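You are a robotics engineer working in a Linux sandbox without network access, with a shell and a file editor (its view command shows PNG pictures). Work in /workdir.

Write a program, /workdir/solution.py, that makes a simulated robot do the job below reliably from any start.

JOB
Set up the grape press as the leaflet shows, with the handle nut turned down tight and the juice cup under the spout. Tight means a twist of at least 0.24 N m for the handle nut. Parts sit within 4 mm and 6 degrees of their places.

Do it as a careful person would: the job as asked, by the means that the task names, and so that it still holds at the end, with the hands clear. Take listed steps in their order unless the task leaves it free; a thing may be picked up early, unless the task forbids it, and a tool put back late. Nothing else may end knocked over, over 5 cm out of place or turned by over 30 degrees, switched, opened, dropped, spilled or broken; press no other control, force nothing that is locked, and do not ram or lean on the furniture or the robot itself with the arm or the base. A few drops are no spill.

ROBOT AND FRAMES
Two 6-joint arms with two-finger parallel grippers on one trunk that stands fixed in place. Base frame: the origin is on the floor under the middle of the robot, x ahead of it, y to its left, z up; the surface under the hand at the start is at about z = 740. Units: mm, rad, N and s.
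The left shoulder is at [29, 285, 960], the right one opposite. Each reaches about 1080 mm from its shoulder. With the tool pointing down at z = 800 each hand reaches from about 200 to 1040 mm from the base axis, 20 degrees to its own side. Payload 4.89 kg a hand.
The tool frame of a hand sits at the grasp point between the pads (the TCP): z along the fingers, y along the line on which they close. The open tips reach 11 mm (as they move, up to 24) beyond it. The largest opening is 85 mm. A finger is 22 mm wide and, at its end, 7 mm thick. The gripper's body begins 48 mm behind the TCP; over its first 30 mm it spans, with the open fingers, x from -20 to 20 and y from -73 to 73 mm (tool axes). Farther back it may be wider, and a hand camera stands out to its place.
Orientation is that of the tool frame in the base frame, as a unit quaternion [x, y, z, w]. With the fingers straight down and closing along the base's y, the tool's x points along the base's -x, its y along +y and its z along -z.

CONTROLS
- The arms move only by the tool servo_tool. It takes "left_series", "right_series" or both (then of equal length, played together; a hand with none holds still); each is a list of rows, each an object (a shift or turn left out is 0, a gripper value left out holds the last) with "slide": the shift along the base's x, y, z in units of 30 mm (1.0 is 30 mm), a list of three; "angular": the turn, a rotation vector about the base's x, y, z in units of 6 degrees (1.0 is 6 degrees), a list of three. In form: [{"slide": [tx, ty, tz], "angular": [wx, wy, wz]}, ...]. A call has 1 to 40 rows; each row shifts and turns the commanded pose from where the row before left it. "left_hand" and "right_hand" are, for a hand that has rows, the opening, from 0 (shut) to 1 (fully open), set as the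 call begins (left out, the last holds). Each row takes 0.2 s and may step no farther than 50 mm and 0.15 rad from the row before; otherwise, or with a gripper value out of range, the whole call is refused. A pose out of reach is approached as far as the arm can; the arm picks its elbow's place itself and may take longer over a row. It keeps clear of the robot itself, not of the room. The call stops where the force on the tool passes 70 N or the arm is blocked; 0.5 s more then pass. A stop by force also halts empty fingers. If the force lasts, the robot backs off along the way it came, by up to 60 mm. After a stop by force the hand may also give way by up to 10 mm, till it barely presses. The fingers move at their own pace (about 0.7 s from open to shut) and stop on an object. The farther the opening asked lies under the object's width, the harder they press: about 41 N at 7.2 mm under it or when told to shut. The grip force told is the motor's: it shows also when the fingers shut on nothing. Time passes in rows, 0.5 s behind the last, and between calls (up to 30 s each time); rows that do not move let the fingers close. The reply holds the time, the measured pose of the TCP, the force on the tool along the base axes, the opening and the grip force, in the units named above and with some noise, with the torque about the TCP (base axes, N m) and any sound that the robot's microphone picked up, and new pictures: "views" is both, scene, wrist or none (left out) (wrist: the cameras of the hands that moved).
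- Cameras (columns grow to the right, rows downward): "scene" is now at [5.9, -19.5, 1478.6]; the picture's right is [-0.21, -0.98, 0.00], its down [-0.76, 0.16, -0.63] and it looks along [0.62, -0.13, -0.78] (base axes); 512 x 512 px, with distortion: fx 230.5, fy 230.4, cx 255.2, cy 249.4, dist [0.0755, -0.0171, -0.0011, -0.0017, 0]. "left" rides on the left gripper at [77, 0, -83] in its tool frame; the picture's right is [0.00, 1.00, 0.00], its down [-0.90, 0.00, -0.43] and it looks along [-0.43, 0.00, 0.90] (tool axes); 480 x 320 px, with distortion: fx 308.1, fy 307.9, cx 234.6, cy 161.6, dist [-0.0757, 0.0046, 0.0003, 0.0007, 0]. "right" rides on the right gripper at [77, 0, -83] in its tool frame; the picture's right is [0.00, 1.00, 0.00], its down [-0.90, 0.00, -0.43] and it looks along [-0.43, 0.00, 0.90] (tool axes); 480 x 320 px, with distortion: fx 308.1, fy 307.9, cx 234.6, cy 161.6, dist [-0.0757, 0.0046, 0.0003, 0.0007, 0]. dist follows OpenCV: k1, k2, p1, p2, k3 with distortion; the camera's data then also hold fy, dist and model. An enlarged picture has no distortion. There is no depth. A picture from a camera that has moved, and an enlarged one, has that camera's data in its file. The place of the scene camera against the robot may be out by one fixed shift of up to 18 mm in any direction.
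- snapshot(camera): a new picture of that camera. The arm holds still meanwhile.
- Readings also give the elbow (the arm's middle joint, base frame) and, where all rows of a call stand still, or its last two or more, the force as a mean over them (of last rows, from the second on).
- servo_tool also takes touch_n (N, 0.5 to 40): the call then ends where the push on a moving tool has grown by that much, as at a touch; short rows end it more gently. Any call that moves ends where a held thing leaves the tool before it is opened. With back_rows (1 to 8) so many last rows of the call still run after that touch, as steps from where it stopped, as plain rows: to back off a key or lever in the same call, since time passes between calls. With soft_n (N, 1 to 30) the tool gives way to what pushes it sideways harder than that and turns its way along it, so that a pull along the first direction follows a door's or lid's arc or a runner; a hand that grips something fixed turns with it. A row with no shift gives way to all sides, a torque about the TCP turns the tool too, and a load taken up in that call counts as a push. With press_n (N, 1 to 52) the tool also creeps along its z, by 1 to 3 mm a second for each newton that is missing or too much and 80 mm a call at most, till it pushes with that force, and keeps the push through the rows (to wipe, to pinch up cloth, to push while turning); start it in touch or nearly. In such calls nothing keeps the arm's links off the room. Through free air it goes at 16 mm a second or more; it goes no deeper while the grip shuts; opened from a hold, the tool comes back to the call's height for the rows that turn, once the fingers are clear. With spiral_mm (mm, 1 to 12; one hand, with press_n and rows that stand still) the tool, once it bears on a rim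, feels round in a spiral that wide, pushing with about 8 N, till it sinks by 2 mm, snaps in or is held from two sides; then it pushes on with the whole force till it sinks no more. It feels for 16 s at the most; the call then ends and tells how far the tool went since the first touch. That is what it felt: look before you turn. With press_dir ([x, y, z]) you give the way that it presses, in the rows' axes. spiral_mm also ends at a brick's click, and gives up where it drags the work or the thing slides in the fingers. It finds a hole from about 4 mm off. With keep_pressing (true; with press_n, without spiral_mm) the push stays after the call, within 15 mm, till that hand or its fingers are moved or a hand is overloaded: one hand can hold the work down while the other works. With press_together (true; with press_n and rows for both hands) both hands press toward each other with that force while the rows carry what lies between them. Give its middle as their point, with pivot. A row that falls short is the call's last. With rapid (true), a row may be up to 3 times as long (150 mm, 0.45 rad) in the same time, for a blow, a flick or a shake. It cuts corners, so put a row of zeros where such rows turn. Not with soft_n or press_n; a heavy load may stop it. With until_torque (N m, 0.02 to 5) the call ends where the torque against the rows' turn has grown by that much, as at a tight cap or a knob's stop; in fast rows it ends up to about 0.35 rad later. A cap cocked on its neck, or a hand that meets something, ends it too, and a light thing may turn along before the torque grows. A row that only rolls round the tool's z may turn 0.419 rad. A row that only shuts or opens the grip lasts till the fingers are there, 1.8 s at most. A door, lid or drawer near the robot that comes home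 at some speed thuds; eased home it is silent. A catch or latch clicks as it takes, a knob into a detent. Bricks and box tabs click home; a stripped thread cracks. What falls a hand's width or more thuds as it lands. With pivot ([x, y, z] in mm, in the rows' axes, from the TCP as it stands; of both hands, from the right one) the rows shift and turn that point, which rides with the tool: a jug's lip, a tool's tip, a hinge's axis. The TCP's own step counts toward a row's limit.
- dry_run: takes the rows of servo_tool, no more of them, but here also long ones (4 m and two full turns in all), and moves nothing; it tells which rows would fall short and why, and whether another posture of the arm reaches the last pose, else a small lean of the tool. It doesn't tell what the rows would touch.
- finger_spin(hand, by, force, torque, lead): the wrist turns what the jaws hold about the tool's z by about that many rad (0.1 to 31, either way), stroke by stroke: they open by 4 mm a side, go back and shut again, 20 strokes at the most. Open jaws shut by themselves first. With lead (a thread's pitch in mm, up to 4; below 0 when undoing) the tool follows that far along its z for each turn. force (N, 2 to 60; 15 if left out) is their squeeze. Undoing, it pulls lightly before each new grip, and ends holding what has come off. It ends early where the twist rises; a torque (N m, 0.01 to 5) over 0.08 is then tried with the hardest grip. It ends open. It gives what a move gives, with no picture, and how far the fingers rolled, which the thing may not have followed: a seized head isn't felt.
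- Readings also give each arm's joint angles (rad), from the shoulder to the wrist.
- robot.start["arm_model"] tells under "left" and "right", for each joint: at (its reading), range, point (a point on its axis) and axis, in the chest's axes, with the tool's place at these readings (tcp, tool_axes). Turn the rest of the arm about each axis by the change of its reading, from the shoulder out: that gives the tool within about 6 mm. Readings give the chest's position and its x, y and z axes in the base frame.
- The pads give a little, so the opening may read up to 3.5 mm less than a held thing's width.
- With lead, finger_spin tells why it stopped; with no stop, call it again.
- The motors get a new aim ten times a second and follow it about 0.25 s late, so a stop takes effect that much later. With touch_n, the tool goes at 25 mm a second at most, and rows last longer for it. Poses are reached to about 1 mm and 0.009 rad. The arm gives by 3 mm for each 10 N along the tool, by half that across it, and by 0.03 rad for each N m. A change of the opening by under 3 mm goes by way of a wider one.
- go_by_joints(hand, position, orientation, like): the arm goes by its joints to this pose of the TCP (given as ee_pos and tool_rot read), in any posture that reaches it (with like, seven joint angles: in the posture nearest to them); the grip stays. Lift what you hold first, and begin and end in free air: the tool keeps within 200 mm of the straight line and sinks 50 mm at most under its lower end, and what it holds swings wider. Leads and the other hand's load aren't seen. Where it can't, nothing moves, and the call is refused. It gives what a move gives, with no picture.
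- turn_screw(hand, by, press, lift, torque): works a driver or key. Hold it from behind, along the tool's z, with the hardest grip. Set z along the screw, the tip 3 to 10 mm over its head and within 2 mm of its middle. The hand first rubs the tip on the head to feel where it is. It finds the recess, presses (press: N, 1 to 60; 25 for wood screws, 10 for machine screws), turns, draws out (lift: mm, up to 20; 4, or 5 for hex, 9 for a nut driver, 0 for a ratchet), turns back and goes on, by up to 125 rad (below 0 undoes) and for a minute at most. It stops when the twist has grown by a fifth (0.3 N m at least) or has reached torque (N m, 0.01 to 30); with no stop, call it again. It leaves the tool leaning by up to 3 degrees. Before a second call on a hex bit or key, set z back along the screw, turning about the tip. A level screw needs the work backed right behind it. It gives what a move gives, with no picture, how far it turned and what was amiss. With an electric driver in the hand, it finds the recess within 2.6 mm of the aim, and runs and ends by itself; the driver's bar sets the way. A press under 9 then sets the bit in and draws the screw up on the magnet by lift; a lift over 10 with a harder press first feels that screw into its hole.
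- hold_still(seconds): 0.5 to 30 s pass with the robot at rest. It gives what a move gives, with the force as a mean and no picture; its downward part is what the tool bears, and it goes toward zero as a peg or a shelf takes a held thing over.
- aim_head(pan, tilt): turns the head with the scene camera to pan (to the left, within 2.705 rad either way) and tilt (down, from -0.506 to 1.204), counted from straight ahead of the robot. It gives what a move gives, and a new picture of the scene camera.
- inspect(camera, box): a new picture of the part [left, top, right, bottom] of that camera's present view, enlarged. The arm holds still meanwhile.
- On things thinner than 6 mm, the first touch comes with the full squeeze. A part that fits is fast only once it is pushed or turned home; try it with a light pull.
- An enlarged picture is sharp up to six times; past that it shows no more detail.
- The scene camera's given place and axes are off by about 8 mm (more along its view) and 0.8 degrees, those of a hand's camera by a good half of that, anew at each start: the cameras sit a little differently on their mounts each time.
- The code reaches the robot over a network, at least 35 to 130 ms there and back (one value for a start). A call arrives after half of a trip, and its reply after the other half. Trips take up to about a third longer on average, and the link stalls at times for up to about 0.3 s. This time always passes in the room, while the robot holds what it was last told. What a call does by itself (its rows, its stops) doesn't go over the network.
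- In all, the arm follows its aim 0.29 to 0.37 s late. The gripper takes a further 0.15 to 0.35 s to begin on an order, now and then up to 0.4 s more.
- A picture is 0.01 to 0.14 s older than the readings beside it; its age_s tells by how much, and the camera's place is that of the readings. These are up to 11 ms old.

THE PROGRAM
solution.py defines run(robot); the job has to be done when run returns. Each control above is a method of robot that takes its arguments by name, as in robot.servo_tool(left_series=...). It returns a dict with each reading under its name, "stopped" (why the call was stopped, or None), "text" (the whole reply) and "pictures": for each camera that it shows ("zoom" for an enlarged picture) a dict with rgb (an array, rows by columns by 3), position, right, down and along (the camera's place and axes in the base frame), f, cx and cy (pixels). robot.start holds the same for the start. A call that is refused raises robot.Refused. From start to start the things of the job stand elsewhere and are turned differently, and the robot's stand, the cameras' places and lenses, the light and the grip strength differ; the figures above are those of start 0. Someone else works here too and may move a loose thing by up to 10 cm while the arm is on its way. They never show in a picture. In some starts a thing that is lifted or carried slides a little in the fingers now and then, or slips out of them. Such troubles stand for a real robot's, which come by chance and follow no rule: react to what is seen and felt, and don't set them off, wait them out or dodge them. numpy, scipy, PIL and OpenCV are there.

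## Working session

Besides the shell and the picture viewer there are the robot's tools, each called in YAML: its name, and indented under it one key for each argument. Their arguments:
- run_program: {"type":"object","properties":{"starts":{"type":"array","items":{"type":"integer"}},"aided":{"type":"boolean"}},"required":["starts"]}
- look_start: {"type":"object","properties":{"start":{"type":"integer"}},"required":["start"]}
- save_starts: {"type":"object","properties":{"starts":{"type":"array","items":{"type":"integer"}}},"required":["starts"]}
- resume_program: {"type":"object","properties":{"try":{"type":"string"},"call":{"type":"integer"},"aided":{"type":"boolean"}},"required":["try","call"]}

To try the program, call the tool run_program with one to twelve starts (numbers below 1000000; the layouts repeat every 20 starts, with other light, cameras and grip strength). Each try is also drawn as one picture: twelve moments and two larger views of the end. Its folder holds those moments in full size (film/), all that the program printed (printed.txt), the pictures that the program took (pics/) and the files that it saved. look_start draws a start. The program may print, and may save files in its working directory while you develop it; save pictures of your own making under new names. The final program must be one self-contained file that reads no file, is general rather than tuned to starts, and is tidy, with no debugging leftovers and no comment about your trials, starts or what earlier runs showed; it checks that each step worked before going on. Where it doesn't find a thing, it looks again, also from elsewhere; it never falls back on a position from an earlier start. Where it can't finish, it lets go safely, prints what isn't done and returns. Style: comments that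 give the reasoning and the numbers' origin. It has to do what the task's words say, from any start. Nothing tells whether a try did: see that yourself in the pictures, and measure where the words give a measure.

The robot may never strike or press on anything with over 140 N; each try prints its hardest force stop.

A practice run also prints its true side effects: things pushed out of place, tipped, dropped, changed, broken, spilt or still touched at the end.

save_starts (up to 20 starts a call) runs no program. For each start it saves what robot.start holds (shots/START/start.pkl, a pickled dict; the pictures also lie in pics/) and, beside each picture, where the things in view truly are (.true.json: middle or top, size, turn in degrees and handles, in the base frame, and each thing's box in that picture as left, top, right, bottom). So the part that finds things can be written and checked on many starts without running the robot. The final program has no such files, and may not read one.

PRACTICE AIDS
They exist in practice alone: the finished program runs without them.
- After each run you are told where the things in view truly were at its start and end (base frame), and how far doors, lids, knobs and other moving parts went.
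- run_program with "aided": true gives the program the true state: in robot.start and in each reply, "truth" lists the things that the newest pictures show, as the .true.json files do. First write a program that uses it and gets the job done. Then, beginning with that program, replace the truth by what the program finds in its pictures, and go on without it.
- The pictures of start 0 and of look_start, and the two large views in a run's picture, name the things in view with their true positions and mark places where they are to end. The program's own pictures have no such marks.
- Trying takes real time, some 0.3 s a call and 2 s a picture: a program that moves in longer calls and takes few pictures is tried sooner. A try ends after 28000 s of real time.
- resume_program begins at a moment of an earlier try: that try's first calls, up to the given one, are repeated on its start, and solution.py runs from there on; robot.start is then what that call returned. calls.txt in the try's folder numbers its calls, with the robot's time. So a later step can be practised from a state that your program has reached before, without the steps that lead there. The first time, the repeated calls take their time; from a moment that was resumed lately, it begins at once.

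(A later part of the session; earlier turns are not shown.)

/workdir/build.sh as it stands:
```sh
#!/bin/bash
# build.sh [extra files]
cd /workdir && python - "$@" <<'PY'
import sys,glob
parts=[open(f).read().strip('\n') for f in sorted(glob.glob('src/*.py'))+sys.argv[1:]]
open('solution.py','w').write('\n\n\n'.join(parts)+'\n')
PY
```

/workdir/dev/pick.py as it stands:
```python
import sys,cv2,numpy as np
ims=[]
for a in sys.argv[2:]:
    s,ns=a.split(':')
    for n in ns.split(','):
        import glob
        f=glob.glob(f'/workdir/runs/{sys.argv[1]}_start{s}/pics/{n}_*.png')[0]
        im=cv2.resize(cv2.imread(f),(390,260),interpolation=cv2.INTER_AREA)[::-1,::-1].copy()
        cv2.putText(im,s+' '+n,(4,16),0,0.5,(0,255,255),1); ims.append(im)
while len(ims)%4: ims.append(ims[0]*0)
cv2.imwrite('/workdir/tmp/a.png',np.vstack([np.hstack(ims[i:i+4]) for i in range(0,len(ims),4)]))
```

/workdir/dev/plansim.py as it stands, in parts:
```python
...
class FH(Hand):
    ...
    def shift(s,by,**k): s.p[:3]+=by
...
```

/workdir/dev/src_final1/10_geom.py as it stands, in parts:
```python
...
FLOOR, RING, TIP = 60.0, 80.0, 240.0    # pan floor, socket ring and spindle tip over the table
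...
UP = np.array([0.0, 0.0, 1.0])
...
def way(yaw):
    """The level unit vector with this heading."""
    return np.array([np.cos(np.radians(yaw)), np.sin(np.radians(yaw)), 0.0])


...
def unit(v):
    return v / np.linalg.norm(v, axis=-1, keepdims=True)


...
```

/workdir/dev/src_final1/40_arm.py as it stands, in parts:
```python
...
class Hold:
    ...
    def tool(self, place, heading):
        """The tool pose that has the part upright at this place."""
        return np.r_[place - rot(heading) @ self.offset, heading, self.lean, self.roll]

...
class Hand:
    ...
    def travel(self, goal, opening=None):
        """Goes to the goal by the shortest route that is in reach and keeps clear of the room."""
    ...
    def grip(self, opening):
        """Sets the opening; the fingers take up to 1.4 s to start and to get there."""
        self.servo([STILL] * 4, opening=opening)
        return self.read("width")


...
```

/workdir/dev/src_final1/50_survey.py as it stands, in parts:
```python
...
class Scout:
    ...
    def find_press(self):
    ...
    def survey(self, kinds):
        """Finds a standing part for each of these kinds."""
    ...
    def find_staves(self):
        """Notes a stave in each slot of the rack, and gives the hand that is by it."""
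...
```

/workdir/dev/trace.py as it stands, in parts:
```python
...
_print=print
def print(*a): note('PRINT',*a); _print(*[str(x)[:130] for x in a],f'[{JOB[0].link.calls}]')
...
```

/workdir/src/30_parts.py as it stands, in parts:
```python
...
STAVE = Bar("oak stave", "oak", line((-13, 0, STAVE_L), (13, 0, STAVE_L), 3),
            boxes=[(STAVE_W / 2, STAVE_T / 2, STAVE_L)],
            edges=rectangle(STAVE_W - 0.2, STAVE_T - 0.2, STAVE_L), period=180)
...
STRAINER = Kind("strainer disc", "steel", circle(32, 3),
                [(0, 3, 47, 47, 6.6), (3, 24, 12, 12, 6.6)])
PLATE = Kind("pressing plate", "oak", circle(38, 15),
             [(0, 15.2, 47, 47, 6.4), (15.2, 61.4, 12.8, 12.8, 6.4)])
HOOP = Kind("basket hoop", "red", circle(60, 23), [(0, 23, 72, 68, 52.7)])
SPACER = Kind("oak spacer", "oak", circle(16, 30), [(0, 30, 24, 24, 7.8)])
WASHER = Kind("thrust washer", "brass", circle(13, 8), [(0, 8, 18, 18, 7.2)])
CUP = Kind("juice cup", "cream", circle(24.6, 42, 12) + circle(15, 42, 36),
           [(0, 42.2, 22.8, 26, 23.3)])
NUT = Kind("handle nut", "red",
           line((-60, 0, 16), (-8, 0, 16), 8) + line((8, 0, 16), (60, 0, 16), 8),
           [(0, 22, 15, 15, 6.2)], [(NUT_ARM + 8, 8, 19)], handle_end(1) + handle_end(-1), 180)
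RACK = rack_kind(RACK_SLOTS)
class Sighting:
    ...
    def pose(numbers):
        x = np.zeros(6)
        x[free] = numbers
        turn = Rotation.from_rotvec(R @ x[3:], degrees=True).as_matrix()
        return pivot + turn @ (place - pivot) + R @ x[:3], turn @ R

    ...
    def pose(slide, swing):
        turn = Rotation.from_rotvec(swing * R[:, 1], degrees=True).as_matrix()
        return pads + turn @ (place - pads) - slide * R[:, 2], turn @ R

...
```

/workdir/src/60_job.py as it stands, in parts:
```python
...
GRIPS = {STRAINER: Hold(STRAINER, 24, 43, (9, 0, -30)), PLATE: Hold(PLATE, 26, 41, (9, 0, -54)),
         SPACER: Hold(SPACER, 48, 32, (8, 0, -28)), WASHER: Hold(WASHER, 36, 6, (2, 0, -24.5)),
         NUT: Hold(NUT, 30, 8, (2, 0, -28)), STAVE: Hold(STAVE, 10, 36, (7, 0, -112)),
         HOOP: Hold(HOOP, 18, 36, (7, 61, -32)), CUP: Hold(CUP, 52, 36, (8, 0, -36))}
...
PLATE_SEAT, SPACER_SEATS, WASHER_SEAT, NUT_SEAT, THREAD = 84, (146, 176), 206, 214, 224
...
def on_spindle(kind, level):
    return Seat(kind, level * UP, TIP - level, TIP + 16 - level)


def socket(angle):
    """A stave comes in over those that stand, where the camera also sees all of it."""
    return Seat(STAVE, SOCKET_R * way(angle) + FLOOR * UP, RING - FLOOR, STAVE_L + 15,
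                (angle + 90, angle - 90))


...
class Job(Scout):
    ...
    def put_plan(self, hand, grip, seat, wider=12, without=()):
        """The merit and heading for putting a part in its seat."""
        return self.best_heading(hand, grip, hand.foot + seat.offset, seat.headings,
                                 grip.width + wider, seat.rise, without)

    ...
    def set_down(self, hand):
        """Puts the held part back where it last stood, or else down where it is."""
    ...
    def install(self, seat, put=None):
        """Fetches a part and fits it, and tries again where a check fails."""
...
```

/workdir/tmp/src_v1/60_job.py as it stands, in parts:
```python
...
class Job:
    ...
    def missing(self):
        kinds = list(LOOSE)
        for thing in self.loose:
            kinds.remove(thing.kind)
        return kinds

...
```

```bash
cd /workdir; cat > dev/sab_stave.py <<'E'


def work(job):
    job.find_press(); job.survey([STRAINER, PLATE, RACK, HOOP, SPACER, SPACER, WASHER, NUT, CUP]); sh=job.find_staves()
    rng=np.random.default_rng(int(abs(job.room.foot[0]*1000)))
    sockets = sorted((socket(job.room.spout + a) for a in range(18, 360, 36)), key=lambda seat: job.put_plan(sh, GRIPS[STAVE], seat)[0])
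    for seat in (on_spindle(STRAINER, FLOOR), on_spindle(PLATE, PLATE_SEAT)):
        job.install(seat); job.bare.append(job.origin.place)
    rack=[t for t in job.loose if t.kind is RACK][0]
    for n,seat in enumerate(sockets):
        state=[n not in (7,9)]
        def put(hand,seat):
            if state[0]: return job.put(hand,seat)
            state[0]=1; hold=hand.hold; hd=hand.pose()[3]
            if n==9:
                # lay it across the rack
                g=hold.tool(rack.place+75*UP-50*way(hd),hd); g[4]+=25
            else:
                u=unit((rack.place-hand.foot)*(1,1,0)); g=hold.tool(hand.foot+165*u+130*UP-40*way(hd),hd); g[4]+=15
            hand.travel(g)
            hand.hold=None; hand.grip(hold.width+25); hand.shift(40*UP); hand.hold=hold; hand.grip(0)
        try: job.install(seat,put); _print('OK',n,job.link.calls)
        except Trouble as e:
            print('FAILED',n,e); job.missing.clear()
            if job.busy.hold: job.set_down(job.busy); job.missing.clear()
Job.work=work
E
cat dev/trace.py; cat src/35_room.py; sed -n 120,230p src/50_survey.py; ./build.sh dev/trace.py dev/sab_stave.py
```

```text
import pickle, traceback, time
LOG=[]; OUT=open('trace.txt','w'); JOB=[None]
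def fmt(a):
    if isinstance(a,(float,np.floating)): return f'{a:.2f}'
    if isinstance(a,(list,np.ndarray)):
        try: return str(np.round(np.array(a,float),1 if np.abs(np.array(a,float)).max()>1 else 2))
        except Exception: return str(a)
    return str(a)
def note(*a,**k):
    link=JOB[0].link
    t=f"[{link.calls} t{link.reply['clock']:.0f}] "+' '.join(fmt(x) for x in a)
    OUT.write(t+'\n'); OUT.flush()
    if 'pic' in k:
        p=k.pop('pic'); k['balls']=p.balls; k['pic']=dict(rgb=p.rgb.astype(np.uint8),position=p.p,right=p.R[:,0],down=p.R[:,1],along=p.R[:,2],f=p.f[0],fy=p.f[1],cx=p.c[0],cy=p.c[1],dist=p.dist)
    LOG.append((t,k))
def terr(k,place,R):
    T=[t for t in JOB[0].link.truth if t['name']==k.name]
    return min((np.array(t['centre'])-place-R[:,2]*k.height/2 for t in T),key=np.linalg.norm) if T else None
_locate=locate_held; FITS=[]
def locate_held(pic,*a):
    o=_locate(pic,*a); FITS.append((pic,o))
    return o
_check=Job.check_hold
def check_hold(self,hand):
    FITS.clear(); pose=hand.pose(); h0=hand.hold; place,R=h0.part(pose); q=_check(self,hand); kind=h0.kind
    pic,o=next(f for f in FITS if f[1][2]==q)
    note('hold',hand.name[0],kind.name,'shift',R.T@(o[0]-place),'turn',Rotation.from_matrix(R.T@o[1]).as_rotvec(degrees=True),'q',q,'ADOPT' if hand.hold is not h0 else '','truth',terr(kind,*o[:2]),pic=pic,kind=kind.name,place=o[0],R=o[1],place0=place,R0=R,q=q,pivot=pose[:3])
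    return q
Job.check_hold=check_hold
_lower=Job.lower
def lower(self,hand,seat,heading):
    c=self.link.calls; h=_lower(self,hand,seat,heading); note('lowered',seat.kind.name,h,'calls',self.link.calls-c,hand.read('ft_force'),hand.read('grasp_force')); return h
Job.lower=lower
_sight=Job.sight
def sight(self,hand,kind,offset,*a):
    s=_sight(self,hand,kind,offset,*a); note('sight',kind.name,s and s.place-hand.foot-offset,s and s.quality); return s
Job.sight=sight
_mp=Scout.measure_press
def measure_press(self,hand,near,s):
    r=_mp(self,hand,near,s); note('cal',hand.name,hand.mount,r); return r
Scout.measure_press=measure_press
_refine=refine
def refine(pic,kind,place,yaw,reach=3.0):
    o=_refine(pic,kind,place,yaw,reach); c=sys._getframe(1).f_code.co_name
    if c!='find' and not (c=='grasp' and reach>2):
        note(c,kind.name,'shift',o.place-place,'yaw',o.yaw-yaw if kind.period else 0,'q',o.quality,'truth',terr(kind,o.place,np.eye(3)),pic=pic,kind=kind.name,place=o.place,R=rot(o.yaw),q=o.quality)
    return o
_find=find
def find(top,kind,level,count=3):
    o=_find(top,kind,level,count)
    if o and o[0].quality>0.4 or top.cell<1.5: note('find',top.cell,kind.name,' '.join(f'{s.quality:.2f}@{s.place[0]:.0f},{s.place[1]:.0f}' for s in o),**(dict(pic=top.pic,kind=kind.name,place=o[0].place,R=rot(o[0].yaw)) if o and top.cell<1.5 else {}))
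    return o
_fl=find_lying
def find_lying(pics,kind,near,table,others):
    o=_fl(pics,kind,near,table,others); T=[t for t in JOB[0].link.truth if t['name']==kind.name]
    mid=o[1]+o[2][:,2]*kind.height/2; t=min(T,key=lambda t:np.linalg.norm(t['centre']-mid)) if T else None
    for i,p in enumerate(pics): note('lying' if i==0 else 'lyin+',kind.name,'q',o[0],'mid',mid,'tilt',tilt(o[2]),'truth',t and (t['centre']-mid),t and t.get('tilt'),pic=p,kind=kind.name,place=o[1],R=o[2],q=o[0])
    return o
_shut=Job.shut
def shut(self,hand,grip,place,R,opening):
    odd=grip is not GRIPS[grip.kind]
    if odd: note('pinch',hand.name,grip.kind.name,'lean',grip.lean,'spin',grip.spin,'pose',hand.pose(),pic=hand.look(),kind=grip.kind.name,place=place,R=R)
    _shut(self,hand,grip,place,R,opening)
    if odd: note('width',hand.read('width'))
Job.shut=shut
_rel=Job.release
def release(self,hand,*a):
    if sys._getframe(1).f_code.co_name=='set_down':
        place,R=hand.hold.part(hand.pose()); note('setdown',hand.hold.kind.name,'pose',hand.pose(),'part',place-self.origin.place,'tilt',tilt(R),pic=hand.look(),kind=hand.hold.kind.name,place=place,R=R)
    _rel(self,hand,*a)
Job.release=release
import sys
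_call=Link.call
Link.calls=0; Link.truth=[]
def call(self,control,**a):
    r=_call(self,control,**a); self.calls+=1
    if r.get('truth'): self.truth=r['truth']['things'] if isinstance(r['truth'],dict) else r['truth']
    if 'heard' in r.get('text',''): note('SOUND',[l for l in r['text'].splitlines() if 'heard' in l])
    if 'leant' in r.get('text',''): print('LEANT',[l for l in r['text'].splitlines() if 'leant' in l],JOB[0].busy.pose().round())
    if r.get('stopped') or 'spiral_mm' in a:
        h=JOB[0].busy; s=str(r.get('stopped'))
        note('TOUCH' if 'changed by as much' in s else 'STOP '+s[:150],{k:v for k,v in a.items() if 'series' not in k and k!='press_dir'},h and h.hold and h.hold.part(h.pose())[0]-h.foot,h and h.read('ft_force'),h and h.read('width'))
    return r
Link.call=call
_print=print
def print(*a): note('PRINT',*a); _print(*[str(x)[:130] for x in a],f'[{JOB[0].link.calls}]')
_run=run; _init=Job.__init__
def init(self,robot): JOB[0]=self; _init(self,robot)
Job.__init__=init
def run(robot):
    np.set_printoptions(precision=2,suppress=True,linewidth=200)
    try: _run(robot); note('cpu',time.process_time(),'foot',JOB[0].room.foot,'spout',JOB[0].room.spout)
    except Exception as e: note(traceback.format_exc()); print('CRASH',repr(e)[:300])
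    pickle.dump(LOG,open('log.pkl','wb'))
# ---------------------------------------------------------------- the room

def tip_reach(opening):
    """How far the finger tips stand beyond the TCP: they swing on links 57 mm long."""
    return np.sqrt(57.1 ** 2 - (opening / 2 - 4.9) ** 2) - 33


def gripper_balls(opening):
    """Balls (x, y, z, radius) in the tool frame that fill the gripper and its camera."""
    half, tip = opening / 2, tip_reach(opening)
    swing = np.radians(41.2) - np.arcsin((half - 4.9) / 57.1)
    heel, joint = (half + 8, tip - 43), (half + 25.8, tip - 50)
    elbow = (30.6 + 31.8 * np.cos(swing - 0.13), -83 + 31.8 * np.sin(swing - 0.13))
    balls = [(10, half + y, tip - z, 1) for y in (1, 6) for z in (1, 12, 24, 36)]
    for a, b, x, radius in ((heel, joint, 5, 6.5), (joint, elbow, 7.5, 6.5),
                            (heel, (12.7, -76.6), 14, 6)):
        balls += [(x, y, z, radius) for y, z in np.linspace(a, b, 4)]
    balls += [(10, 8, -59, 11), (10, 22, -59, 11), (15, 22, -82, 16)]
    balls = np.vstack([np.array(balls) * (sx, sy, 1, 1) for sx in (1, -1) for sy in (1, -1)])
    body = [(0, 0, z, 41) for z in (-115, -145, -175, -205)]
    cable_box = [(-53, y, z, 3) for y in (-14, -5, 5, 14) for z in (-86, -115)]
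    return np.vstack([balls, body, cable_box, [(84, 0, -97, 19), (58, 0, -110, 14)]])


def solid(place, radius, bottom, top, bore=0.0, yaw=0.0, half=(0.0, 0.0)):
    """An upright box of these half sizes, widened by radius; heights count from place."""
    return [*place[:2], np.radians(yaw), *half, radius, bore, place[2] + bottom, place[2] + top]


def gaps(points, solids):
    """How far each point is from the nearest of the solids."""
    x, y, yaw, half_x, half_y, radius, bore, bottom, top = np.reshape(solids, (-1, 9)).T
    dx, dy, z = points[..., :1] - x, points[..., 1:2] - y, points[..., 2:3]
    along, across = dx * np.cos(yaw) + dy * np.sin(yaw), dy * np.cos(yaw) - dx * np.sin(yaw)
    out = np.hypot(np.maximum(np.abs(along) - half_x, 0), np.maximum(np.abs(across) - half_y, 0))
    beside, over = np.maximum(out - radius, bore - out), np.maximum(z - top, bottom - z)
    return np.hypot(np.maximum(beside, 0), np.maximum(over, 0)).min(-1, initial=np.inf)


# Other kits lie on both sides of the press, and a leaning hand's wrist swings far out over them.
# These boxes hold them with 10 mm to spare: (ahead of the spindle, left of it, height).
NEIGHBOURS = [((-240, -60), (340, 1000), 65), ((-140, 250), (555, 1000), 125),
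              ((-25, 250), (450, 1000), 195), ((120, 250), (390, 1000), 125),
              ((-240, 250), (-1000, -385), 65), ((-35, 250), (-1000, -555), 175),
              ((130, 250), (-1000, -435), 125)]


class Room:
    """Where the press and the parts stand, and what has been fitted so far."""

    def __init__(self, ring):
        self.foot = np.r_[ring[:2], ring[2] - RING]     # the table under the spindle
        self.spout = 180.0                              # its bearing from the spindle
        self.things = []                                # every standing part that no hand holds

    def press(self):
        """The solids of the pan, its floor, the spindle, the spout and the three legs."""
        foot, spout = self.foot, self.spout
        return [solid(foot, PAN_R + 2, 45, RING, RING_IN), solid(foot, RING_IN, 45, FLOOR),
                solid(foot, 6, FLOOR, TIP),
                solid(foot + 105 * way(spout), 6, 52, 68, 0, spout, (16, 0)),
                *(solid(foot + 100 * way(spout + a), 19, 0, 60) for a in (60, 180, 300))]

    def solids(self, without=()):
        """The solids of the press, of its parts and of its neighbours."""
        ahead = self.spout + 180
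        parts = [one for thing in self.things if thing not in without for one in thing.solids()]
        kits = [solid(self.foot + rot(ahead) @ (np.mean(x), np.mean(y), 0), 0, 0, top, 0, ahead,
                      (np.ptp(x) / 2, np.ptp(y) / 2)) for x, y, top in NEIGHBOURS]
        return np.array(self.press() + parts + kits)

    def clearance(self, balls, solids):
        """The least gap between the balls and the solids, the table and the leaflet."""
        high = balls[:, 2] - self.foot[2]
        # The leaflet's foot is 180 to 200 mm behind the spindle, and it leans back by over 1 in 5.
        leaflet = 165 + 0.2 * high + (balls[:, :3] - self.foot) @ way(self.spout)
        return float((np.min([gaps(balls, solids), high, leaflet], 0) - balls[:, 3]).min())

    def stray_patches(self, pic, kind, target):
        """The middles of patches of the kind's colour and size that nothing known accounts for."""
        top, z = Map(pic, target, 330, 4.0), self.foot[2] + 25
        patch = top.level(pic.colour(kind.colour), z)[0] > 0.5
        alike = [one for thing in self.things for one in thing.solids()
                 if thing.kind.colour == kind.colour and thing.kind is not RACK]
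        points = np.c_[top.xy[patch], np.full(patch.sum(), z)]
        rays = points + np.arange(-25, 220, 8)[:, None, None] * (pic.p - points) / (pic.p[2] - z)
        patch[patch] = gaps(rays, alike + self.press() * (kind.colour == "red")).min(0) > 4
        count, labels = cv2.connectedComponents(patch.astype(np.uint8))
        # A smaller patch is a fringe or a print; a larger one is the floor or furniture.
        return [np.r_[top.xy[labels == i].mean(0), z] for i in range(1, count)
                if 250 < (labels == i).sum() * top.cell ** 2 < 10 * kind.size ** 2]
        top = Map(hand.look(guess.hull(15)), guess.place, kind.radius + 25,
                  max(0.5, kind.radius / 80))
        return next(iter(find(top, kind, guess.place[2], 1)), None)

    def sweep(self, near=None):
        """Looks down near that place and then over all the table; gives hands and their maps."""
        # A view covers some 600 by 350 mm beside the fingers; these overlap round the press.
        targets = [self.room.foot + (dx, dy, 0) for dx, dy in (
            (-150, -130), (30, -180), (-150, 130), (10, 270), (-150, -300), (-150, 300))]
        if near is not None:
            targets.insert(0, np.r_[near[:2], self.room.foot[2]])
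        for turn, target in product((0, 45, -45), targets):
            hand = self.hands[int(target[1] < self.room.foot[1])]
            try:
                self.view(hand, target, 450, turn - hand.azimuth(target))
            except Trouble as trouble:
                print(f"Survey: {trouble}; looking from elsewhere.")
                continue
            yield hand, Map(hand.look(), target, 330, 1.5)

    def strangers(self, hand, top, kind):
        """What looks like a standing part of this kind on the map, and is not known yet."""
        count = 3 + sum(thing.kind is kind for thing in self.room.things)
        for seen in find(top, kind, standing_level(hand, kind), count):
            if seen.quality > POSSIBLE and all(apart(seen.place, thing.place) > 15
                                               for thing in self.room.things):
                yield seen

    def survey(self, kinds):
        """Finds a standing part for each of these kinds."""
        for hand, top in self.sweep():
            for kind in dict.fromkeys(kinds):
                for seen in self.strangers(hand, top, kind):
                    if kind in kinds and seen.quality < SURE:
                        seen = self.look_closely(hand, seen)
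                    if kind in kinds and seen and seen.quality > SURE_ENLARGED:
                        kinds.remove(kind)
                        self.add(seen)
            if not kinds:
                return
        raise Trouble("not found: " + ", ".join(kind.name for kind in kinds))

    def leads(self, kind, near):
        """Places where the middle of a part that was lost near there may be, likely ones first."""
        below = [np.r_[near[:2], self.room.foot[2] + 45]]
        if apart(near, self.room.foot) < PAN_R:
            below += [below[0] + 85 * UP, below[0] + 160 * UP]      # it may lie on the press
        for hand, top in self.sweep(near):
            if kind is not STAVE:       # any corner of the rack looks like one stave's end
                yield from (seen.place + kind.height / 2 * UP
                            for seen in self.strangers(hand, top, kind))
            patches = self.room.stray_patches(top.pic, kind, top.xy.mean((0, 1)))
            yield from sorted(patches, key=lambda patch: apart(patch, near))[:3]
            yield from below

    def search(self, kind, near):
        """Finds a lost part however it lies. Gives the hand that saw it, its place and axes."""
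        others = [one for thing in self.room.things if thing.kind is kind for one in thing.solids()]
        box = (kind.size + 35) * np.vstack([np.eye(3), -np.eye(3)])
        tried = []
        for lead in self.leads(kind, near):
            if len(tried) == 20 or any(np.linalg.norm(lead - other) < 30 for other in tried):
                continue
            tried.append(lead)
            hand = self.nearest_hand(lead)
            with suppress(Trouble):
                # A middling match is looked at again from other sides.
                for sides in ((0, 60, -60), (-30, 95, 30), (30, -95, -30)):
                    pics = []
                    for turn, slant in zip(sides, (12, 33, 33)):
                        self.view(hand, lead, 330, turn, slant)
                        pics.append(hand.look(lead + box))
                    quality, place, R = find_lying(pics, kind, lead, hand.foot[2], others)
                    if quality > SURE:
                        return hand, place, R
                    if quality < SURE_ENLARGED:
                        break
                    lead = place + kind.height / 2 * R[:, 2]
        raise Lost(f"the {kind.name} was not found again")

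    def check_rack(self):
        """Looks straight at the rack, and gives how far it stands from where it was noted."""
        rack, staves = self.waiting(RACK)[0], self.waiting(STAVE)
        slots = [((stave.place - rack.place) @ rot(rack.yaw))[:2] for stave in staves]
        hand, noted = self.nearest_hand(rack.place), rack.place
        self.view(hand, noted + 60 * UP, 430)
        seen = find(Map(hand.look(), noted, 220, 1.5), rack_kind(slots), hand.foot[2])
        if seen and seen[0].quality > SURE_ENLARGED:
            rack.place, rack.yaw = seen[0].place, rack.yaw + wrap(seen[0].yaw - rack.yaw, 180)
        for stave, (x, y) in zip(staves, slots):
            stave.place, stave.yaw = rack.place + rot(rack.yaw) @ (x, y, RACK_FLOOR), rack.yaw
        return apart(rack.place, noted)

    def find_staves(self):
        """Notes a stave in each slot of the rack, and gives the hand that is by it."""
        rack = self.waiting(RACK)[0]
        for x, y in RACK_SLOTS:
            self.add(Sighting(STAVE, rack.place + rot(rack.yaw) @ (x, y, RACK_FLOOR), rack.yaw))
        self.check_rack()       # seen in part, it can be mistaken by one row of slots
        return self.nearest_hand(rack.place)


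def standing_level(hand, kind):
    """The height of a waiting part's underside, as this hand measures heights."""
    return hand.foot[2] + (RACK_FLOOR if kind is STAVE else 0.0)
```

run_program:
  starts: [431,424,437]

```text
start 431: the program ran to its end; ended at 1178 s after 440 calls; force stops 0; side effects: none; picture: runs/050_start431/film.png
truly, at the start (base frame, mm): strainer disc middle [489.0, 137.0, 752.0], turned 175.0 degrees; pressing plate middle [561.0, -323.0, 771.0], turned 106.0 degrees; oak spacer middle [464.0, 32.0, 755.0], turned 115.0 degrees; oak spacer middle [488.0, -59.0, 755.0], turned 104.0 degrees; thrust washer middle [438.0, -138.0, 744.0], turned 20.0 degrees; oak stave middle [588.0, 197.0, 801.0], turned 178.0 degrees; oak stave middle [628.0, 195.0, 801.0], turned 178.0 degrees; oak stave middle [668.0, 194.0, 801.0], turned 178.0 degrees; oak stave middle [708.0, 192.0, 801.0], turned 178.0 degrees; oak stave middle [748.0, 191.0, 801.0], turned 178.0 degrees; oak stave middle [586.0, 145.0, 801.0], turned 178.0 degrees; oak stave middle [626.0, 144.0, 801.0], turned 178.0 degrees; oak stave middle [666.0, 142.0, 801.0], turned 178.0 degrees; oak stave middle [706.0, 140.0, 801.0], turned 178.0 degrees; oak stave middle [746.0, 139.0, 801.0], turned 178.0 degrees; basket hoop middle [715.0, -317.0, 751.0], turned 85.0 degrees
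truly, at the end (base frame, mm): strainer disc middle [680.0, -91.0, 812.0], turned 165.0 degrees; pressing plate middle [680.0, -90.0, 855.0], turned 132.0 degrees; oak spacer middle [464.0, 32.0, 755.0], turned 115.0 degrees; oak spacer middle [488.0, -59.0, 755.0], turned 104.0 degrees; thrust washer middle [438.0, -138.0, 744.0], turned 20.0 degrees; oak stave middle [736.0, -108.0, 855.0], turned -108.0 degrees; oak stave middle [645.0, -42.0, 855.0], turned -144.0 degrees; oak stave middle [680.0, -149.0, 855.0], turned 180.0 degrees; oak stave middle [680.0, -31.0, 855.0], turned 0.0 degrees; oak stave middle [646.0, -138.0, 855.0], turned 144.0 degrees; oak stave middle [715.0, -138.0, 855.0], turned -144.0 degrees; oak stave middle [624.0, -72.0, 855.0], turned -108.0 degrees; oak stave middle [736.0, -72.0, 855.0], turned -72.0 degrees; oak stave middle [624.0, -108.0, 855.0], turned -72.0 degrees; oak stave middle [714.0, -42.0, 855.0], turned 144.0 degrees; basket hoop middle [715.0, -317.0, 751.0], turned 85.0 degrees
OK 0 102
OK 1 122
OK 2 140
OK 3 156
OK 4 176
OK 5 192
OK 6 212
oak stave: the fingers have closed on less than they held [225]
oak stave: it lay at [495.  81. 753.], tipped by 90 degrees [274]
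OK 7 298
OK 8 319
oak stave: the fingers have closed on less than they held [332]
oak stave: it lay at [495. 176. 753.], tipped by 89 degrees [424]
OK 9 439
The press is set up. [439]

start 424: the program ran to its end; ended at 1105 s after 403 calls; force stops 0; side effects: none; picture: runs/050_start424/film.png
truly, at the start (base frame, mm): strainer disc middle [474.0, 211.0, 752.0], turned -153.0 degrees; pressing plate middle [555.0, -265.0, 771.0], turned 90.0 degrees; oak spacer middle [473.0, 97.0, 755.0], turned 84.0 degrees; oak spacer middle [441.0, 19.0, 755.0], turned 91.0 degrees; thrust washer middle [502.0, -117.0, 744.0], turned -164.0 degrees; oak stave middle [603.0, 267.0, 801.0], turned 167.0 degrees; oak stave middle [642.0, 258.0, 801.0], turned 167.0 degrees; oak stave middle [681.0, 249.0, 801.0], turned 167.0 degrees; oak stave middle [720.0, 240.0, 801.0], turned 167.0 degrees; oak stave middle [759.0, 231.0, 801.0], turned 167.0 degrees; oak stave middle [591.0, 216.0, 801.0], turned 167.0 degrees; oak stave middle [630.0, 207.0, 801.0], turned 167.0 degrees; oak stave middle [669.0, 198.0, 801.0], turned 167.0 degrees; oak stave middle [708.0, 189.0, 801.0], turned 167.0 degrees; oak stave middle [747.0, 181.0, 801.0], turned 167.0 degrees; basket hoop middle [715.0, -259.0, 751.0], turned -159.0 degrees
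truly, at the end (base frame, mm): pressing plate middle [680.0, -41.0, 855.0], turned 110.0 degrees; oak spacer middle [473.0, 97.0, 755.0], turned 84.0 degrees; oak spacer middle [441.0, 19.0, 755.0], turned 91.0 degrees; thrust washer middle [502.0, -117.0, 744.0], turned -164.0 degrees; oak stave middle [715.0, -88.0, 855.0], turned -144.0 degrees; oak stave middle [645.0, 8.0, 855.0], turned -144.0 degrees; oak stave middle [624.0, -58.0, 855.0], turned -72.0 degrees; oak stave middle [680.0, 19.0, 855.0], turned -180.0 degrees; oak stave middle [645.0, -87.0, 855.0], turned 144.0 degrees; oak stave middle [736.0, -58.0, 855.0], turned -108.0 degrees; oak stave middle [624.0, -22.0, 855.0], turned -108.0 degrees; oak stave middle [736.0, -22.0, 855.0], turned -72.0 degrees; oak stave middle [680.0, -99.0, 855.0], turned 180.0 degrees; oak stave middle [715.0, 8.0, 855.0], turned 144.0 degrees; basket hoop middle [715.0, -259.0, 751.0], turned -159.0 degrees; juice cup middle [516.0, -26.0, 761.0], turned 78.0 degrees
OK 0 98
OK 1 115
OK 2 135
OK 3 153
OK 4 170
OK 5 191
OK 6 205
oak stave: the fingers have closed on less than they held [218]
oak stave: it lay at [607. 120. 745.], tipped by 90 degrees [263]
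OK 7 283
OK 8 302
oak stave: the fingers have closed on less than they held [314]
oak stave: the hand met something on its way to where it lies [342]
oak stave: it lay at [571. 128. 745.], tipped by 90 degrees [361]
oak stave: it lay at [527. 202. 745.], tipped by 90 degrees [385]
OK 9 402
The press is set up. [402]

start 437: the program ran to its end; ended at 856 s after 340 calls; force stops 0; side effects: none; picture: runs/050_start437/film.png
truly, at the start (base frame, mm): strainer disc middle [594.0, 261.0, 752.0], turned 41.0 degrees; pressing plate middle [647.0, -215.0, 771.0], turned 99.0 degrees; oak spacer middle [619.0, -23.0, 755.0], turned -89.0 degrees; oak spacer middle [591.0, 56.0, 755.0], turned 101.0 degrees; thrust washer middle [611.0, 139.0, 744.0], turned -129.0 degrees; oak stave middle [719.0, 290.0, 801.0], turned 167.0 degrees; oak stave middle [758.0, 281.0, 801.0], turned 167.0 degrees; oak stave middle [797.0, 272.0, 801.0], turned 167.0 degrees; oak stave middle [836.0, 264.0, 801.0], turned 167.0 degrees; oak stave middle [875.0, 255.0, 801.0], turned 167.0 degrees; oak stave middle [708.0, 239.0, 801.0], turned 167.0 degrees; oak stave middle [747.0, 230.0, 801.0], turned 167.0 degrees; oak stave middle [786.0, 222.0, 801.0], turned 167.0 degrees; oak stave middle [825.0, 213.0, 801.0], turned 167.0 degrees; oak stave middle [864.0, 204.0, 801.0], turned 167.0 degrees; basket hoop middle [822.0, -183.0, 751.0], turned 98.0 degrees
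truly, at the end (base frame, mm): strainer disc middle [780.0, 10.0, 812.0], turned 22.0 degrees; pressing plate middle [780.0, 10.0, 855.0], turned 116.0 degrees; oak spacer middle [619.0, -23.0, 755.0], turned -89.0 degrees; oak spacer middle [591.0, 56.0, 755.0], turned 101.0 degrees; thrust washer middle [611.0, 139.0, 744.0], turned -129.0 degrees; oak stave middle [814.0, -38.0, 855.0], turned -144.0 degrees; oak stave middle [746.0, 58.0, 855.0], turned -144.0 degrees; oak stave middle [836.0, 28.0, 855.0], turned 108.0 degrees; oak stave middle [780.0, 69.0, 855.0], turned 0.0 degrees; oak stave middle [566.0, 293.0, 753.0], turned 169.0 degrees; oak stave middle [836.0, -8.0, 855.0], turned -108.0 degrees; oak stave middle [724.0, 28.0, 855.0], turned 72.0 degrees; oak stave middle [724.0, -8.0, 855.0], turned 108.0 degrees; oak stave middle [780.0, -49.0, 855.0], turned -180.0 degrees; oak stave middle [745.0, -38.0, 855.0], turned 144.0 degrees; basket hoop middle [822.0, -183.0, 751.0], turned 98.0 degrees
OK 0 103
OK 1 123
OK 2 142
OK 3 160
OK 4 175
OK 5 196
OK 6 214
oak stave: the fingers have closed on less than they held [225]
oak stave: the hand met something on its way to where it lies [249]
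oak stave: it lay at [630. 216. 754.], tipped by 90 degrees [272]
OK 7 293
OK 8 310
oak stave: the fingers have closed on less than they held [323]
FAILED 9 no hand can take the oak stave as it lies [339]
The press is set up. [339]
```

```bash
cd /workdir; tail -25 runs/050_start437/trace.txt | cut -c1-220; cat dev/lysim.py; cat src/32_lying.py
```

```text
[258 t614] lyin+ oak stave q 1.00 mid [683.1 202.2 754.1] tilt 90.33 truth None None
[258 t614] lyin+ oak stave q 1.00 mid [683.1 202.2 754.1] tilt 90.33 truth None None
[263 t654] pinch left oak stave lean 65 spin 0 pose [733.8 188.8 768.  -13.3 -25.5   2.6]
[264 t656] width 10.10
[269 t672] lowered oak stave -1.03 calls 3 [-0.2  1.   7.9] 24.80
[270 t672] setdown oak stave pose [822.3 268.4 852.2 -12.   65.7  -0. ] part [ 0.2  1.1 -1. ] tilt 0.37
[272 t676] PRINT oak stave: it lay at [630. 216. 754.], tipped by 90 degrees
[275 t680] grasp oak stave shift [0.03 0.02 0.  ] yaw 0.29 q 0.50 truth None
[286 t698] hold l oak stave shift [-2.   0.   0.2] turn [ 0.    0.79 -0.  ] q 1.00 ADOPT truth None
[291 t710] lowered oak stave 0.07 calls 5 [-0.2  0.1  6.7] 25.10
[295 t716] grasp oak stave shift [ 0.02 -0.02  0.  ] yaw -0.21 q 0.88 truth None
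[303 t733] hold l oak stave shift [-1.1 -0.   0.5] turn [-0.    0.17 -0.  ] q 1.00  truth None
[308 t744] lowered oak stave -0.03 calls 5 [-1.3  0.7  9.9] 25.20
[312 t753] grasp oak stave shift [ 0.02 -0.03  0.  ] yaw 0.13 q 0.66 truth None
[321 t770] SOUND ['heard: thud']
[323 t773] PRINT oak stave: the fingers have closed on less than they held
[333 t790] lying oak stave q 0.58 mid [838.2 262.4 767.8] tilt 81.89 truth None None
[333 t790] lyin+ oak stave q 0.58 mid [838.2 262.4 767.8] tilt 81.89 truth None None
[333 t790] lyin+ oak stave q 0.58 mid [838.2 262.4 767.8] tilt 81.89 truth None None
[339 t826] lying oak stave q 0.77 mid [831.1 263.3 771.7] tilt 91.53 truth None None
[339 t826] lyin+ oak stave q 0.77 mid [831.1 263.3 771.7] tilt 91.53 truth None None
[339 t826] lyin+ oak stave q 0.77 mid [831.1 263.3 771.7] tilt 91.53 truth None None
[339 t826] PRINT FAILED 9 no hand can take the oak stave as it lies
[339 t826] PRINT The press is set up.
[340 t856] cpu 202.07 foot [779.8  10.4 740.3] spout 180.09
exec(open('/workdir/dev/plansim.py').read().split("if __name__")[0])
import time
def one(seed):
    rng=np.random.default_rng(seed); s=sorted(L)[seed%len(L)]; foot,th=L[s][:2]
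    job=Job.__new__(Job); job.room=Room(foot+RING*UP); job.busy=None; job.loose=[]; job.shunned=[]; job.barred=[]; job.missing={}; job.hands=[FH('left'),FH('right')]
    for h in job.hands: h.room=job.room; h.foot=job.room.foot
    st=[(p,y) for k,p,y in th if 'stave' in k]
    for k,p,y in th:
        if KINDS[k] not in (STAVE,STRAINER,PLATE): job.add(Sighting(KINDS[k],p,y))
    rack=Sighting(RACK,np.r_[np.mean([p for p,y in st],0)[:2],740],st[0][1]); job.add(rack)
    for a in range(18,360,36)[1:]: job.room.things.append(Sighting(STAVE,foot+socket(a).offset,a+90))
    p0,y0=st[rng.integers(10)]; job.origin=Sighting(STAVE,p0,y0)
    while True:
        R=rot(rng.uniform(0,360),0,90); mid=p0+(foot-p0)*rng.uniform(0,0.6)+rng.normal(0,60,3)
        mid[2]=740+STAVE_T/2+(RACK_TOP if gaps(np.r_[mid[:2],745],rack.solids())==0 else 0); place=mid-55*R[:,2]; H=STAVE.hull()@R.T+place
        if job.room.clearance(np.c_[H+UP,np.zeros(len(H))],job.room.solids())>0.3: break
    job.bare=[p for k,p,y in th if KINDS[k] in (STRAINER,PLATE)]; t=time.time(); out=[]
    for step in range(2):
        try: hand,hold,frame,path,laid=job.rescue_plan(job.hands[0],place,R)
        except Lost: out.append('LOST'); break
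        try:
            hand.p=np.array([420,hand.side*520,1100,0,0,0.]); hand.hold=None; hand.travel(path[0],hold.width+ROOM)
            hand.hold=hold.seen_at(path[-1],*frame); hand.p=raised(path[1],8)
            if laid is None or job.rest_plan(hand,hand.hold)[1] is not None:
                _,heading,seat=job.rest_plan(hand,hand.hold); hand.travel(resting(hand.hold).tool(job.origin.place+seat.rise*UP,heading)); out.append(f'direct {hand.name[0]} {hold.lean}'); break
            hand.travel(laid); place,R=hand.hold.part(raised(laid,-25)); out.append(f'laid {hand.name[0]} {(place+55*R[:,2]-foot).round()}')
        except Exception as e: out.append('ERR '+repr(e)[:60]); break
    return s,(mid-foot).round(),out,round(time.time()-t)
if __name__=='__main__':
    cv2.setNumThreads(1)
    with Pool(2) as p: r=p.map(one,range(int(sys.argv[1])))
    for x in r:
        if 'direct' not in x[2][0]: print(*x)
    print(len(r),'direct',sum('direct' in x[2][0] for x in r),'all',sum('direct' in x[2][-1] for x in r),'t',np.mean([x[3] for x in r]))


# ---------------------------------------------------------------- parts that lie any way up

EITHER_END_UP = (STAVE, SPACER, WASHER, NUT)


def postures(kind):
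    """Axes for the ways in which it can lie, so close that its edges move by 8 mm at most."""
    step = min(15.0, np.degrees(8 / kind.size))
    spins = {STAVE: range(0, 180, 45), NUT: range(0, 180, 20)}.get(kind, (0,))
    # The hoop's two sides cannot be told apart by their outline; it is taken as right way up.
    most = 90 if kind in (*EITHER_END_UP, HOOP) else 180
    return [rot(yaw, lean) @ rot(spin) for lean in np.linspace(0, most, int(most / step) + 2)
            for yaw in np.arange(0, 360, step / max(np.sin(np.radians(lean)), 0.01))
            for spin in spins]


def match_postures(pics, kind, near, table, vacant):
    """For each posture, its best score and place, with its middle within 50 mm of near.

    Pictures and outlines are laid on the level plane through near, where any shift of the part
    is a shift in that plane. vacant tells which middles are not taken by a known part."""
    def laid(pic, points):
        return pic.p + (points - pic.p) * (near[2] - pic.p[2]) / (points[..., 2:] - pic.p[2])

    cell, half = 2.5, kind.height / 2 * UP
    side = np.arange(-50, 51, cell)
    middles = np.stack(np.meshgrid(side, side, side), -1).reshape(len(side), -1, 3) + near
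    maps = [Map(pic, near, kind.size + 80, cell) for pic in pics]
    colours = [top.level(top.pic.colour(kind.colour), near[2])[0] for top in maps]
    cells = [(laid(top.pic, middles)[..., 1::-1] - top.xy[0, 0, ::-1]) / cell for top in maps]
    hull, free = kind.hull() - half, vacant(middles)
    for R in postures(kind):
        place, score = near - R @ half, 0.0
        for pic, top, colour, where in zip(pics, maps, colours, cells):
            edges = kind.outline(R.T @ (pic.p - place)).placed(place, R)
            points, ahead = laid(pic, edges.points), laid(pic, edges.points + edges.tangents)
            match = top.match(Outline(points - near * (1, 1, 0), unit(ahead - points + 1e-9)))
            tint = top.gather(colour, laid(pic, kind.core @ R.T + place) - near, 1 / len(kind.core))
            score = score + sample(np.maximum(match, 0) * tint, where)
        score *= free & (middles[..., 2] + (hull @ R[2]).min() > table - 4)
        yield score.max(), middles.reshape(-1, 3)[score.argmax()] - R @ half, R


def distinct(matches, count):
    """The best of these matches that are more than a fit's reach from each other."""
    best = []
    for _, place, R in sorted(matches, key=lambda match: -match[0]):
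        if len(best) < count and all(np.linalg.norm(place - other) > 12 or tilt(R.T @ turned) > 20
                                     or abs(R[2, 0] - turned[2, 0]) > 0.5
                                     for other, turned in best):
            best.append((place, R))
    return best


def find_lying(pics, kind, near, table, others):
    """The quality, place and axes of the part that shows best in three views of near.

    others are the solids of the known parts of its kind."""
    def vacant(middles):
        return gaps(middles, others) > (3 if kind is STAVE else 10)     # 10: past any bore

    def fitted(place, R, leeway):
        # One view leaves the depth open, so the views take turns.
        shares = []
        for reach, pic in product((6, 4, 4), pics):
            place, R, share = locate(pic, kind, place, R, leeway, reach, place + R @ half)
            colour = pic.share_of(kind.colour, kind.core @ R.T + place)
            shares.append(share * min(1.0, colour / 0.7))
        # The press or the rack may hide it from one of the views.
        return np.mean(sorted(shares[-3:])[1:]) * vacant(place + R @ half), place, R

    def evidence(found):
        # A pose that hides the hub behind the disc has less to miss, so edges count by number;
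        # up to 0.4 of them match by chance.
        quality, place, R = found
        outlines = [kind.outline(R.T @ (pic.p - place)) for pic in pics]
        return (quality - 0.4) * len(joined(outlines).points)

    half, leeway = kind.height / 2 * UP, (2, 2, 2, 3, 3, 6 * bool(kind.period))
    matches = distinct(match_postures(pics, kind, near, table, vacant), 16)
    quality, place, R = max((fitted(*match, leeway) for match in matches), key=evidence)
    middle = place + R @ half
    ground = table + RACK_TOP * (middle[2] > table + RACK_TOP and abs(R[2, 2]) < 0.1)
    if kind is STAVE and middle[2] < ground + STAVE_T and abs(R[2, 1]) > 0.95:
        # So low on the table or the rack it lies flat, which fixes its slope better than the views.
        R = rot(bearing(R[:, 2]) + 90, 0, 90)
        place = np.r_[middle[:2], ground + STAVE_T / 2] - R @ half
        _, place, R = fitted(place, R, (2, 0, 2, 0, 2, 0))
    return quality, place, R
```

View /workdir/runs/050_start437/film.png

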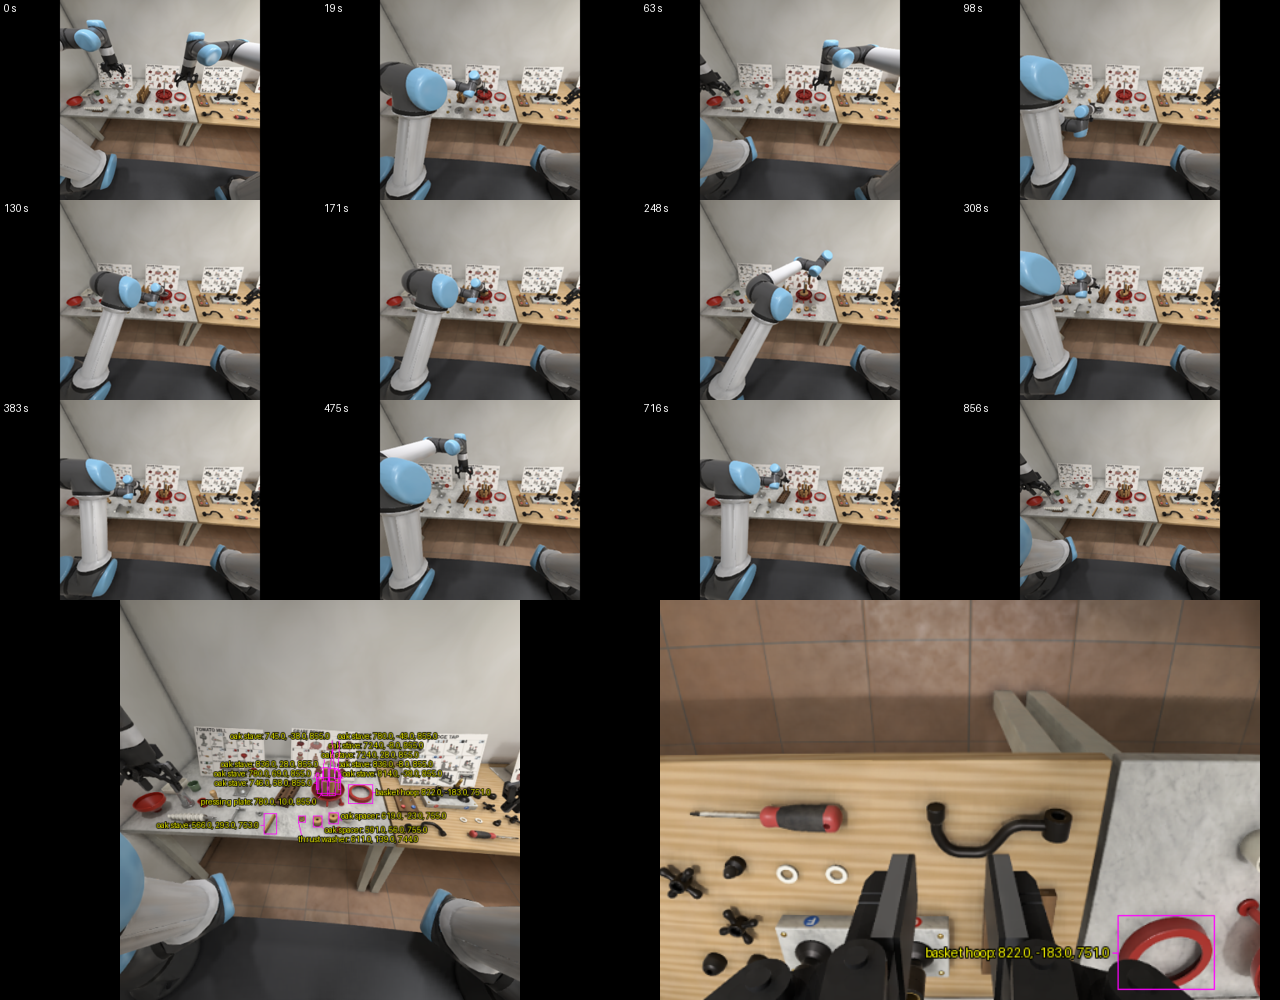

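```bash
cd /workdir; grep -n "RACK" src/30_parts.py; grep -n "lying" runs/050_start431/trace.txt runs/050_start424/trace.txt runs/050_start437/trace.txt | cut -c1-200; python dev/pick.py 2>&1 | head -3; cat dev/show.py
```

```text
95:    base = [line((-103, 46 * s, RACK_TOP), (103, 46 * s, RACK_TOP), 16)
96:            + line((103 * s, -46, RACK_TOP), (103 * s, 46, RACK_TOP), 8) for s in (1, -1)]
97:    tops = [STAVE.edges.placed([x, y, RACK_FLOOR]) for x, y in slots]
98:    face = Outline(*[np.vstack([STAVE.face + (x, y, RACK_FLOOR) for x, y in slots])] * 2)
99:    return Kind("stave rack", "oak", face, boxes=[(103, 46, RACK_TOP)], edges=joined(base + tops),
100:                period=180 if len(slots) == len(RACK_SLOTS) else 360)
123:RACK = rack_kind(RACK_SLOTS)
runs/050_start431/trace.txt:49:[236 t499] lying oak stave q 0.58 mid [707.3 144.4 770.9] tilt 86.05 truth None None
runs/050_start431/trace.txt:52:[242 t538] lying oak stave q 0.67 mid [663.9 196.1 757.2] tilt 93.10 truth None None
runs/050_start431/trace.txt:55:[248 t576] lying oak stave q 0.62 mid [711.5 193.3 769.2] tilt 91.78 truth None None
runs/050_start431/trace.txt:58:[254 t610] lying oak stave q 0.99 mid [549.9  78.6 753.4] tilt 89.68 truth None None
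runs/050_start431/trace.txt:75:[343 t812] lying oak stave q 0.57 mid [707.4 136.3 766.9] tilt 82.88 truth None None
runs/050_start431/trace.txt:78:[349 t850] lying oak stave q 0.50 mid [672.  132.1 775.2] tilt 60.31 truth None None
runs/050_start431/trace.txt:81:[355 t886] lying oak stave q 0.63 mid [696.  144.2 768.8] tilt 89.40 truth None None
runs/050_start431/trace.txt:84:[361 t922] lying oak stave q 0.52 mid [646.5 167.  795.1] tilt 44.74 truth None None
runs/050_start431/trace.txt:87:[367 t959] lying oak stave q 0.42 mid [707.6 138.4 761.3] tilt 79.49 truth None None
runs/050_start431/trace.txt:90:[381 t1007] lying oak stave q 0.41 mid [586.4 264.6 785.2] tilt 38.00 truth None None
runs/050_start431/trace.txt:93:[387 t1045] lying oak stave q 0.99 mid [439.6 177.2 753.8] tilt 89.01 truth None None
runs/050_start424/trace.txt:48:[228 t493] lying oak stave q 0.60 mid [709.8 194.7 773.3] tilt 88.94 truth None None
runs/050_start424/trace.txt:51:[234 t531] lying oak stave q 0.61 mid [759.7 213.8 768.6] tilt 61.11 truth None None
runs/050_start424/trace.txt:54:[240 t570] lying oak stave q 0.48 mid [755.  208.2 800.3] tilt 30.96 truth None None
runs/050_start424/trace.txt:57:[246 t607] lying oak stave q 0.97 mid [555.7 139.9 745.3] tilt 90.00 truth None None
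runs/050_start424/trace.txt:74:[324 t786] lying oak stave q 0.48 mid [719.9 236.7 774.2] tilt 96.08 truth None None
runs/050_start424/trace.txt:77:[330 t820] lying oak stave q 0.52 mid [720.3 238.6 768.6] tilt 83.04 truth None None
runs/050_start424/trace.txt:80:[340 t866] lying oak stave q 1.00 mid [546.1 177.  745.3] tilt 90.00 truth None None
runs/050_start424/trace.txt:85:[351 t924] lying oak stave q 0.99 mid [546.2 177.4 745.3] tilt 90.00 truth None None
runs/050_start424/trace.txt:92:[370 t998] lying oak stave q 0.99 mid [473.3 211.6 745.3] tilt 90.00 truth None None
runs/050_start437/trace.txt:46:[235 t485] lying oak stave q 0.47 mid [861.8 215.6 797.3] tilt 11.85 truth None None
runs/050_start437/trace.txt:49:[241 t524] lying oak stave q 0.54 mid [750.7 279.6 771.6] tilt 89.41 truth None None
runs/050_start437/trace.txt:52:[247 t563] lying oak stave q 0.99 mid [683.3 202.2 754. ] tilt 90.25 truth None None
runs/050_start437/trace.txt:57:[258 t614] lying oak stave q 1.00 mid [683.1 202.2 754.1] tilt 90.33 truth None None
runs/050_start437/trace.txt:74:[333 t790] lying oak stave q 0.58 mid [838.2 262.4 767.8] tilt 81.89 truth None None
runs/050_start437/trace.txt:77:[339 t826] lying oak stave q 0.77 mid [831.1 263.3 771.7] tilt 91.53 truth None None
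Traceback (most recent call last):
  File "/workdir/dev/pick.py", line 11, in <module>
    cv2.imwrite('/workdir/tmp/a.png',np.vstack([np.hstack(ims[i:i+4]) for i in range(0,len(ims),4)]))
exec(open('/workdir/dev/lib.py').read())
import re
# show.py run pattern [max] [cols] [scale]
ims=[]; KINDS={k.name:k for k in [*GRIPS,RACK]}
sc=float(sys.argv[5]) if len(sys.argv)>5 else 1
for d in sorted(glob.glob(f'/workdir/runs/{sys.argv[1]}')):
  for t,k in pickle.load(open(d+'/log.pkl','rb')):
    if 'pic' in k and re.search(sys.argv[2],t):
        p=Picture(k['pic'])
        im=cv2.resize(np.ascontiguousarray(p.rgb[...,::-1]).astype(np.uint8),None,fx=sc,fy=sc,interpolation=cv2.INTER_AREA if sc<1 else cv2.INTER_CUBIC)
        if 'kind' in k and k['kind'] in KINDS:
            o=KINDS[k['kind']].outline(k['R'].T@(p.p-k['place'])).placed(k['place'],k['R']).points
            if k.get('balls') is not None: o=o[unhidden(p,o,k['balls'])]
            for u,v in (p.project(o)+0.5)*sc-0.5:
                if -5<u<2000 and -5<v<2000: cv2.circle(im,(int(round(u)),int(round(v))),1 if sc>=0.8 else 0,(0,255,0),-1)
        if im.shape[0]!=im.shape[1]: im=im[::-1,::-1].copy()
        cv2.putText(im,d.split('start')[1]+t[:34]+(f" q{k['q']:.2f}" if 'q' in k else ''),(2,12),0,0.42,(255,0,255)); ims.append(im)
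grid(ims[:int(sys.argv[3]) if len(sys.argv)>3 else 9],int(sys.argv[4]) if len(sys.argv)>4 else 3)
print(len(ims))
```

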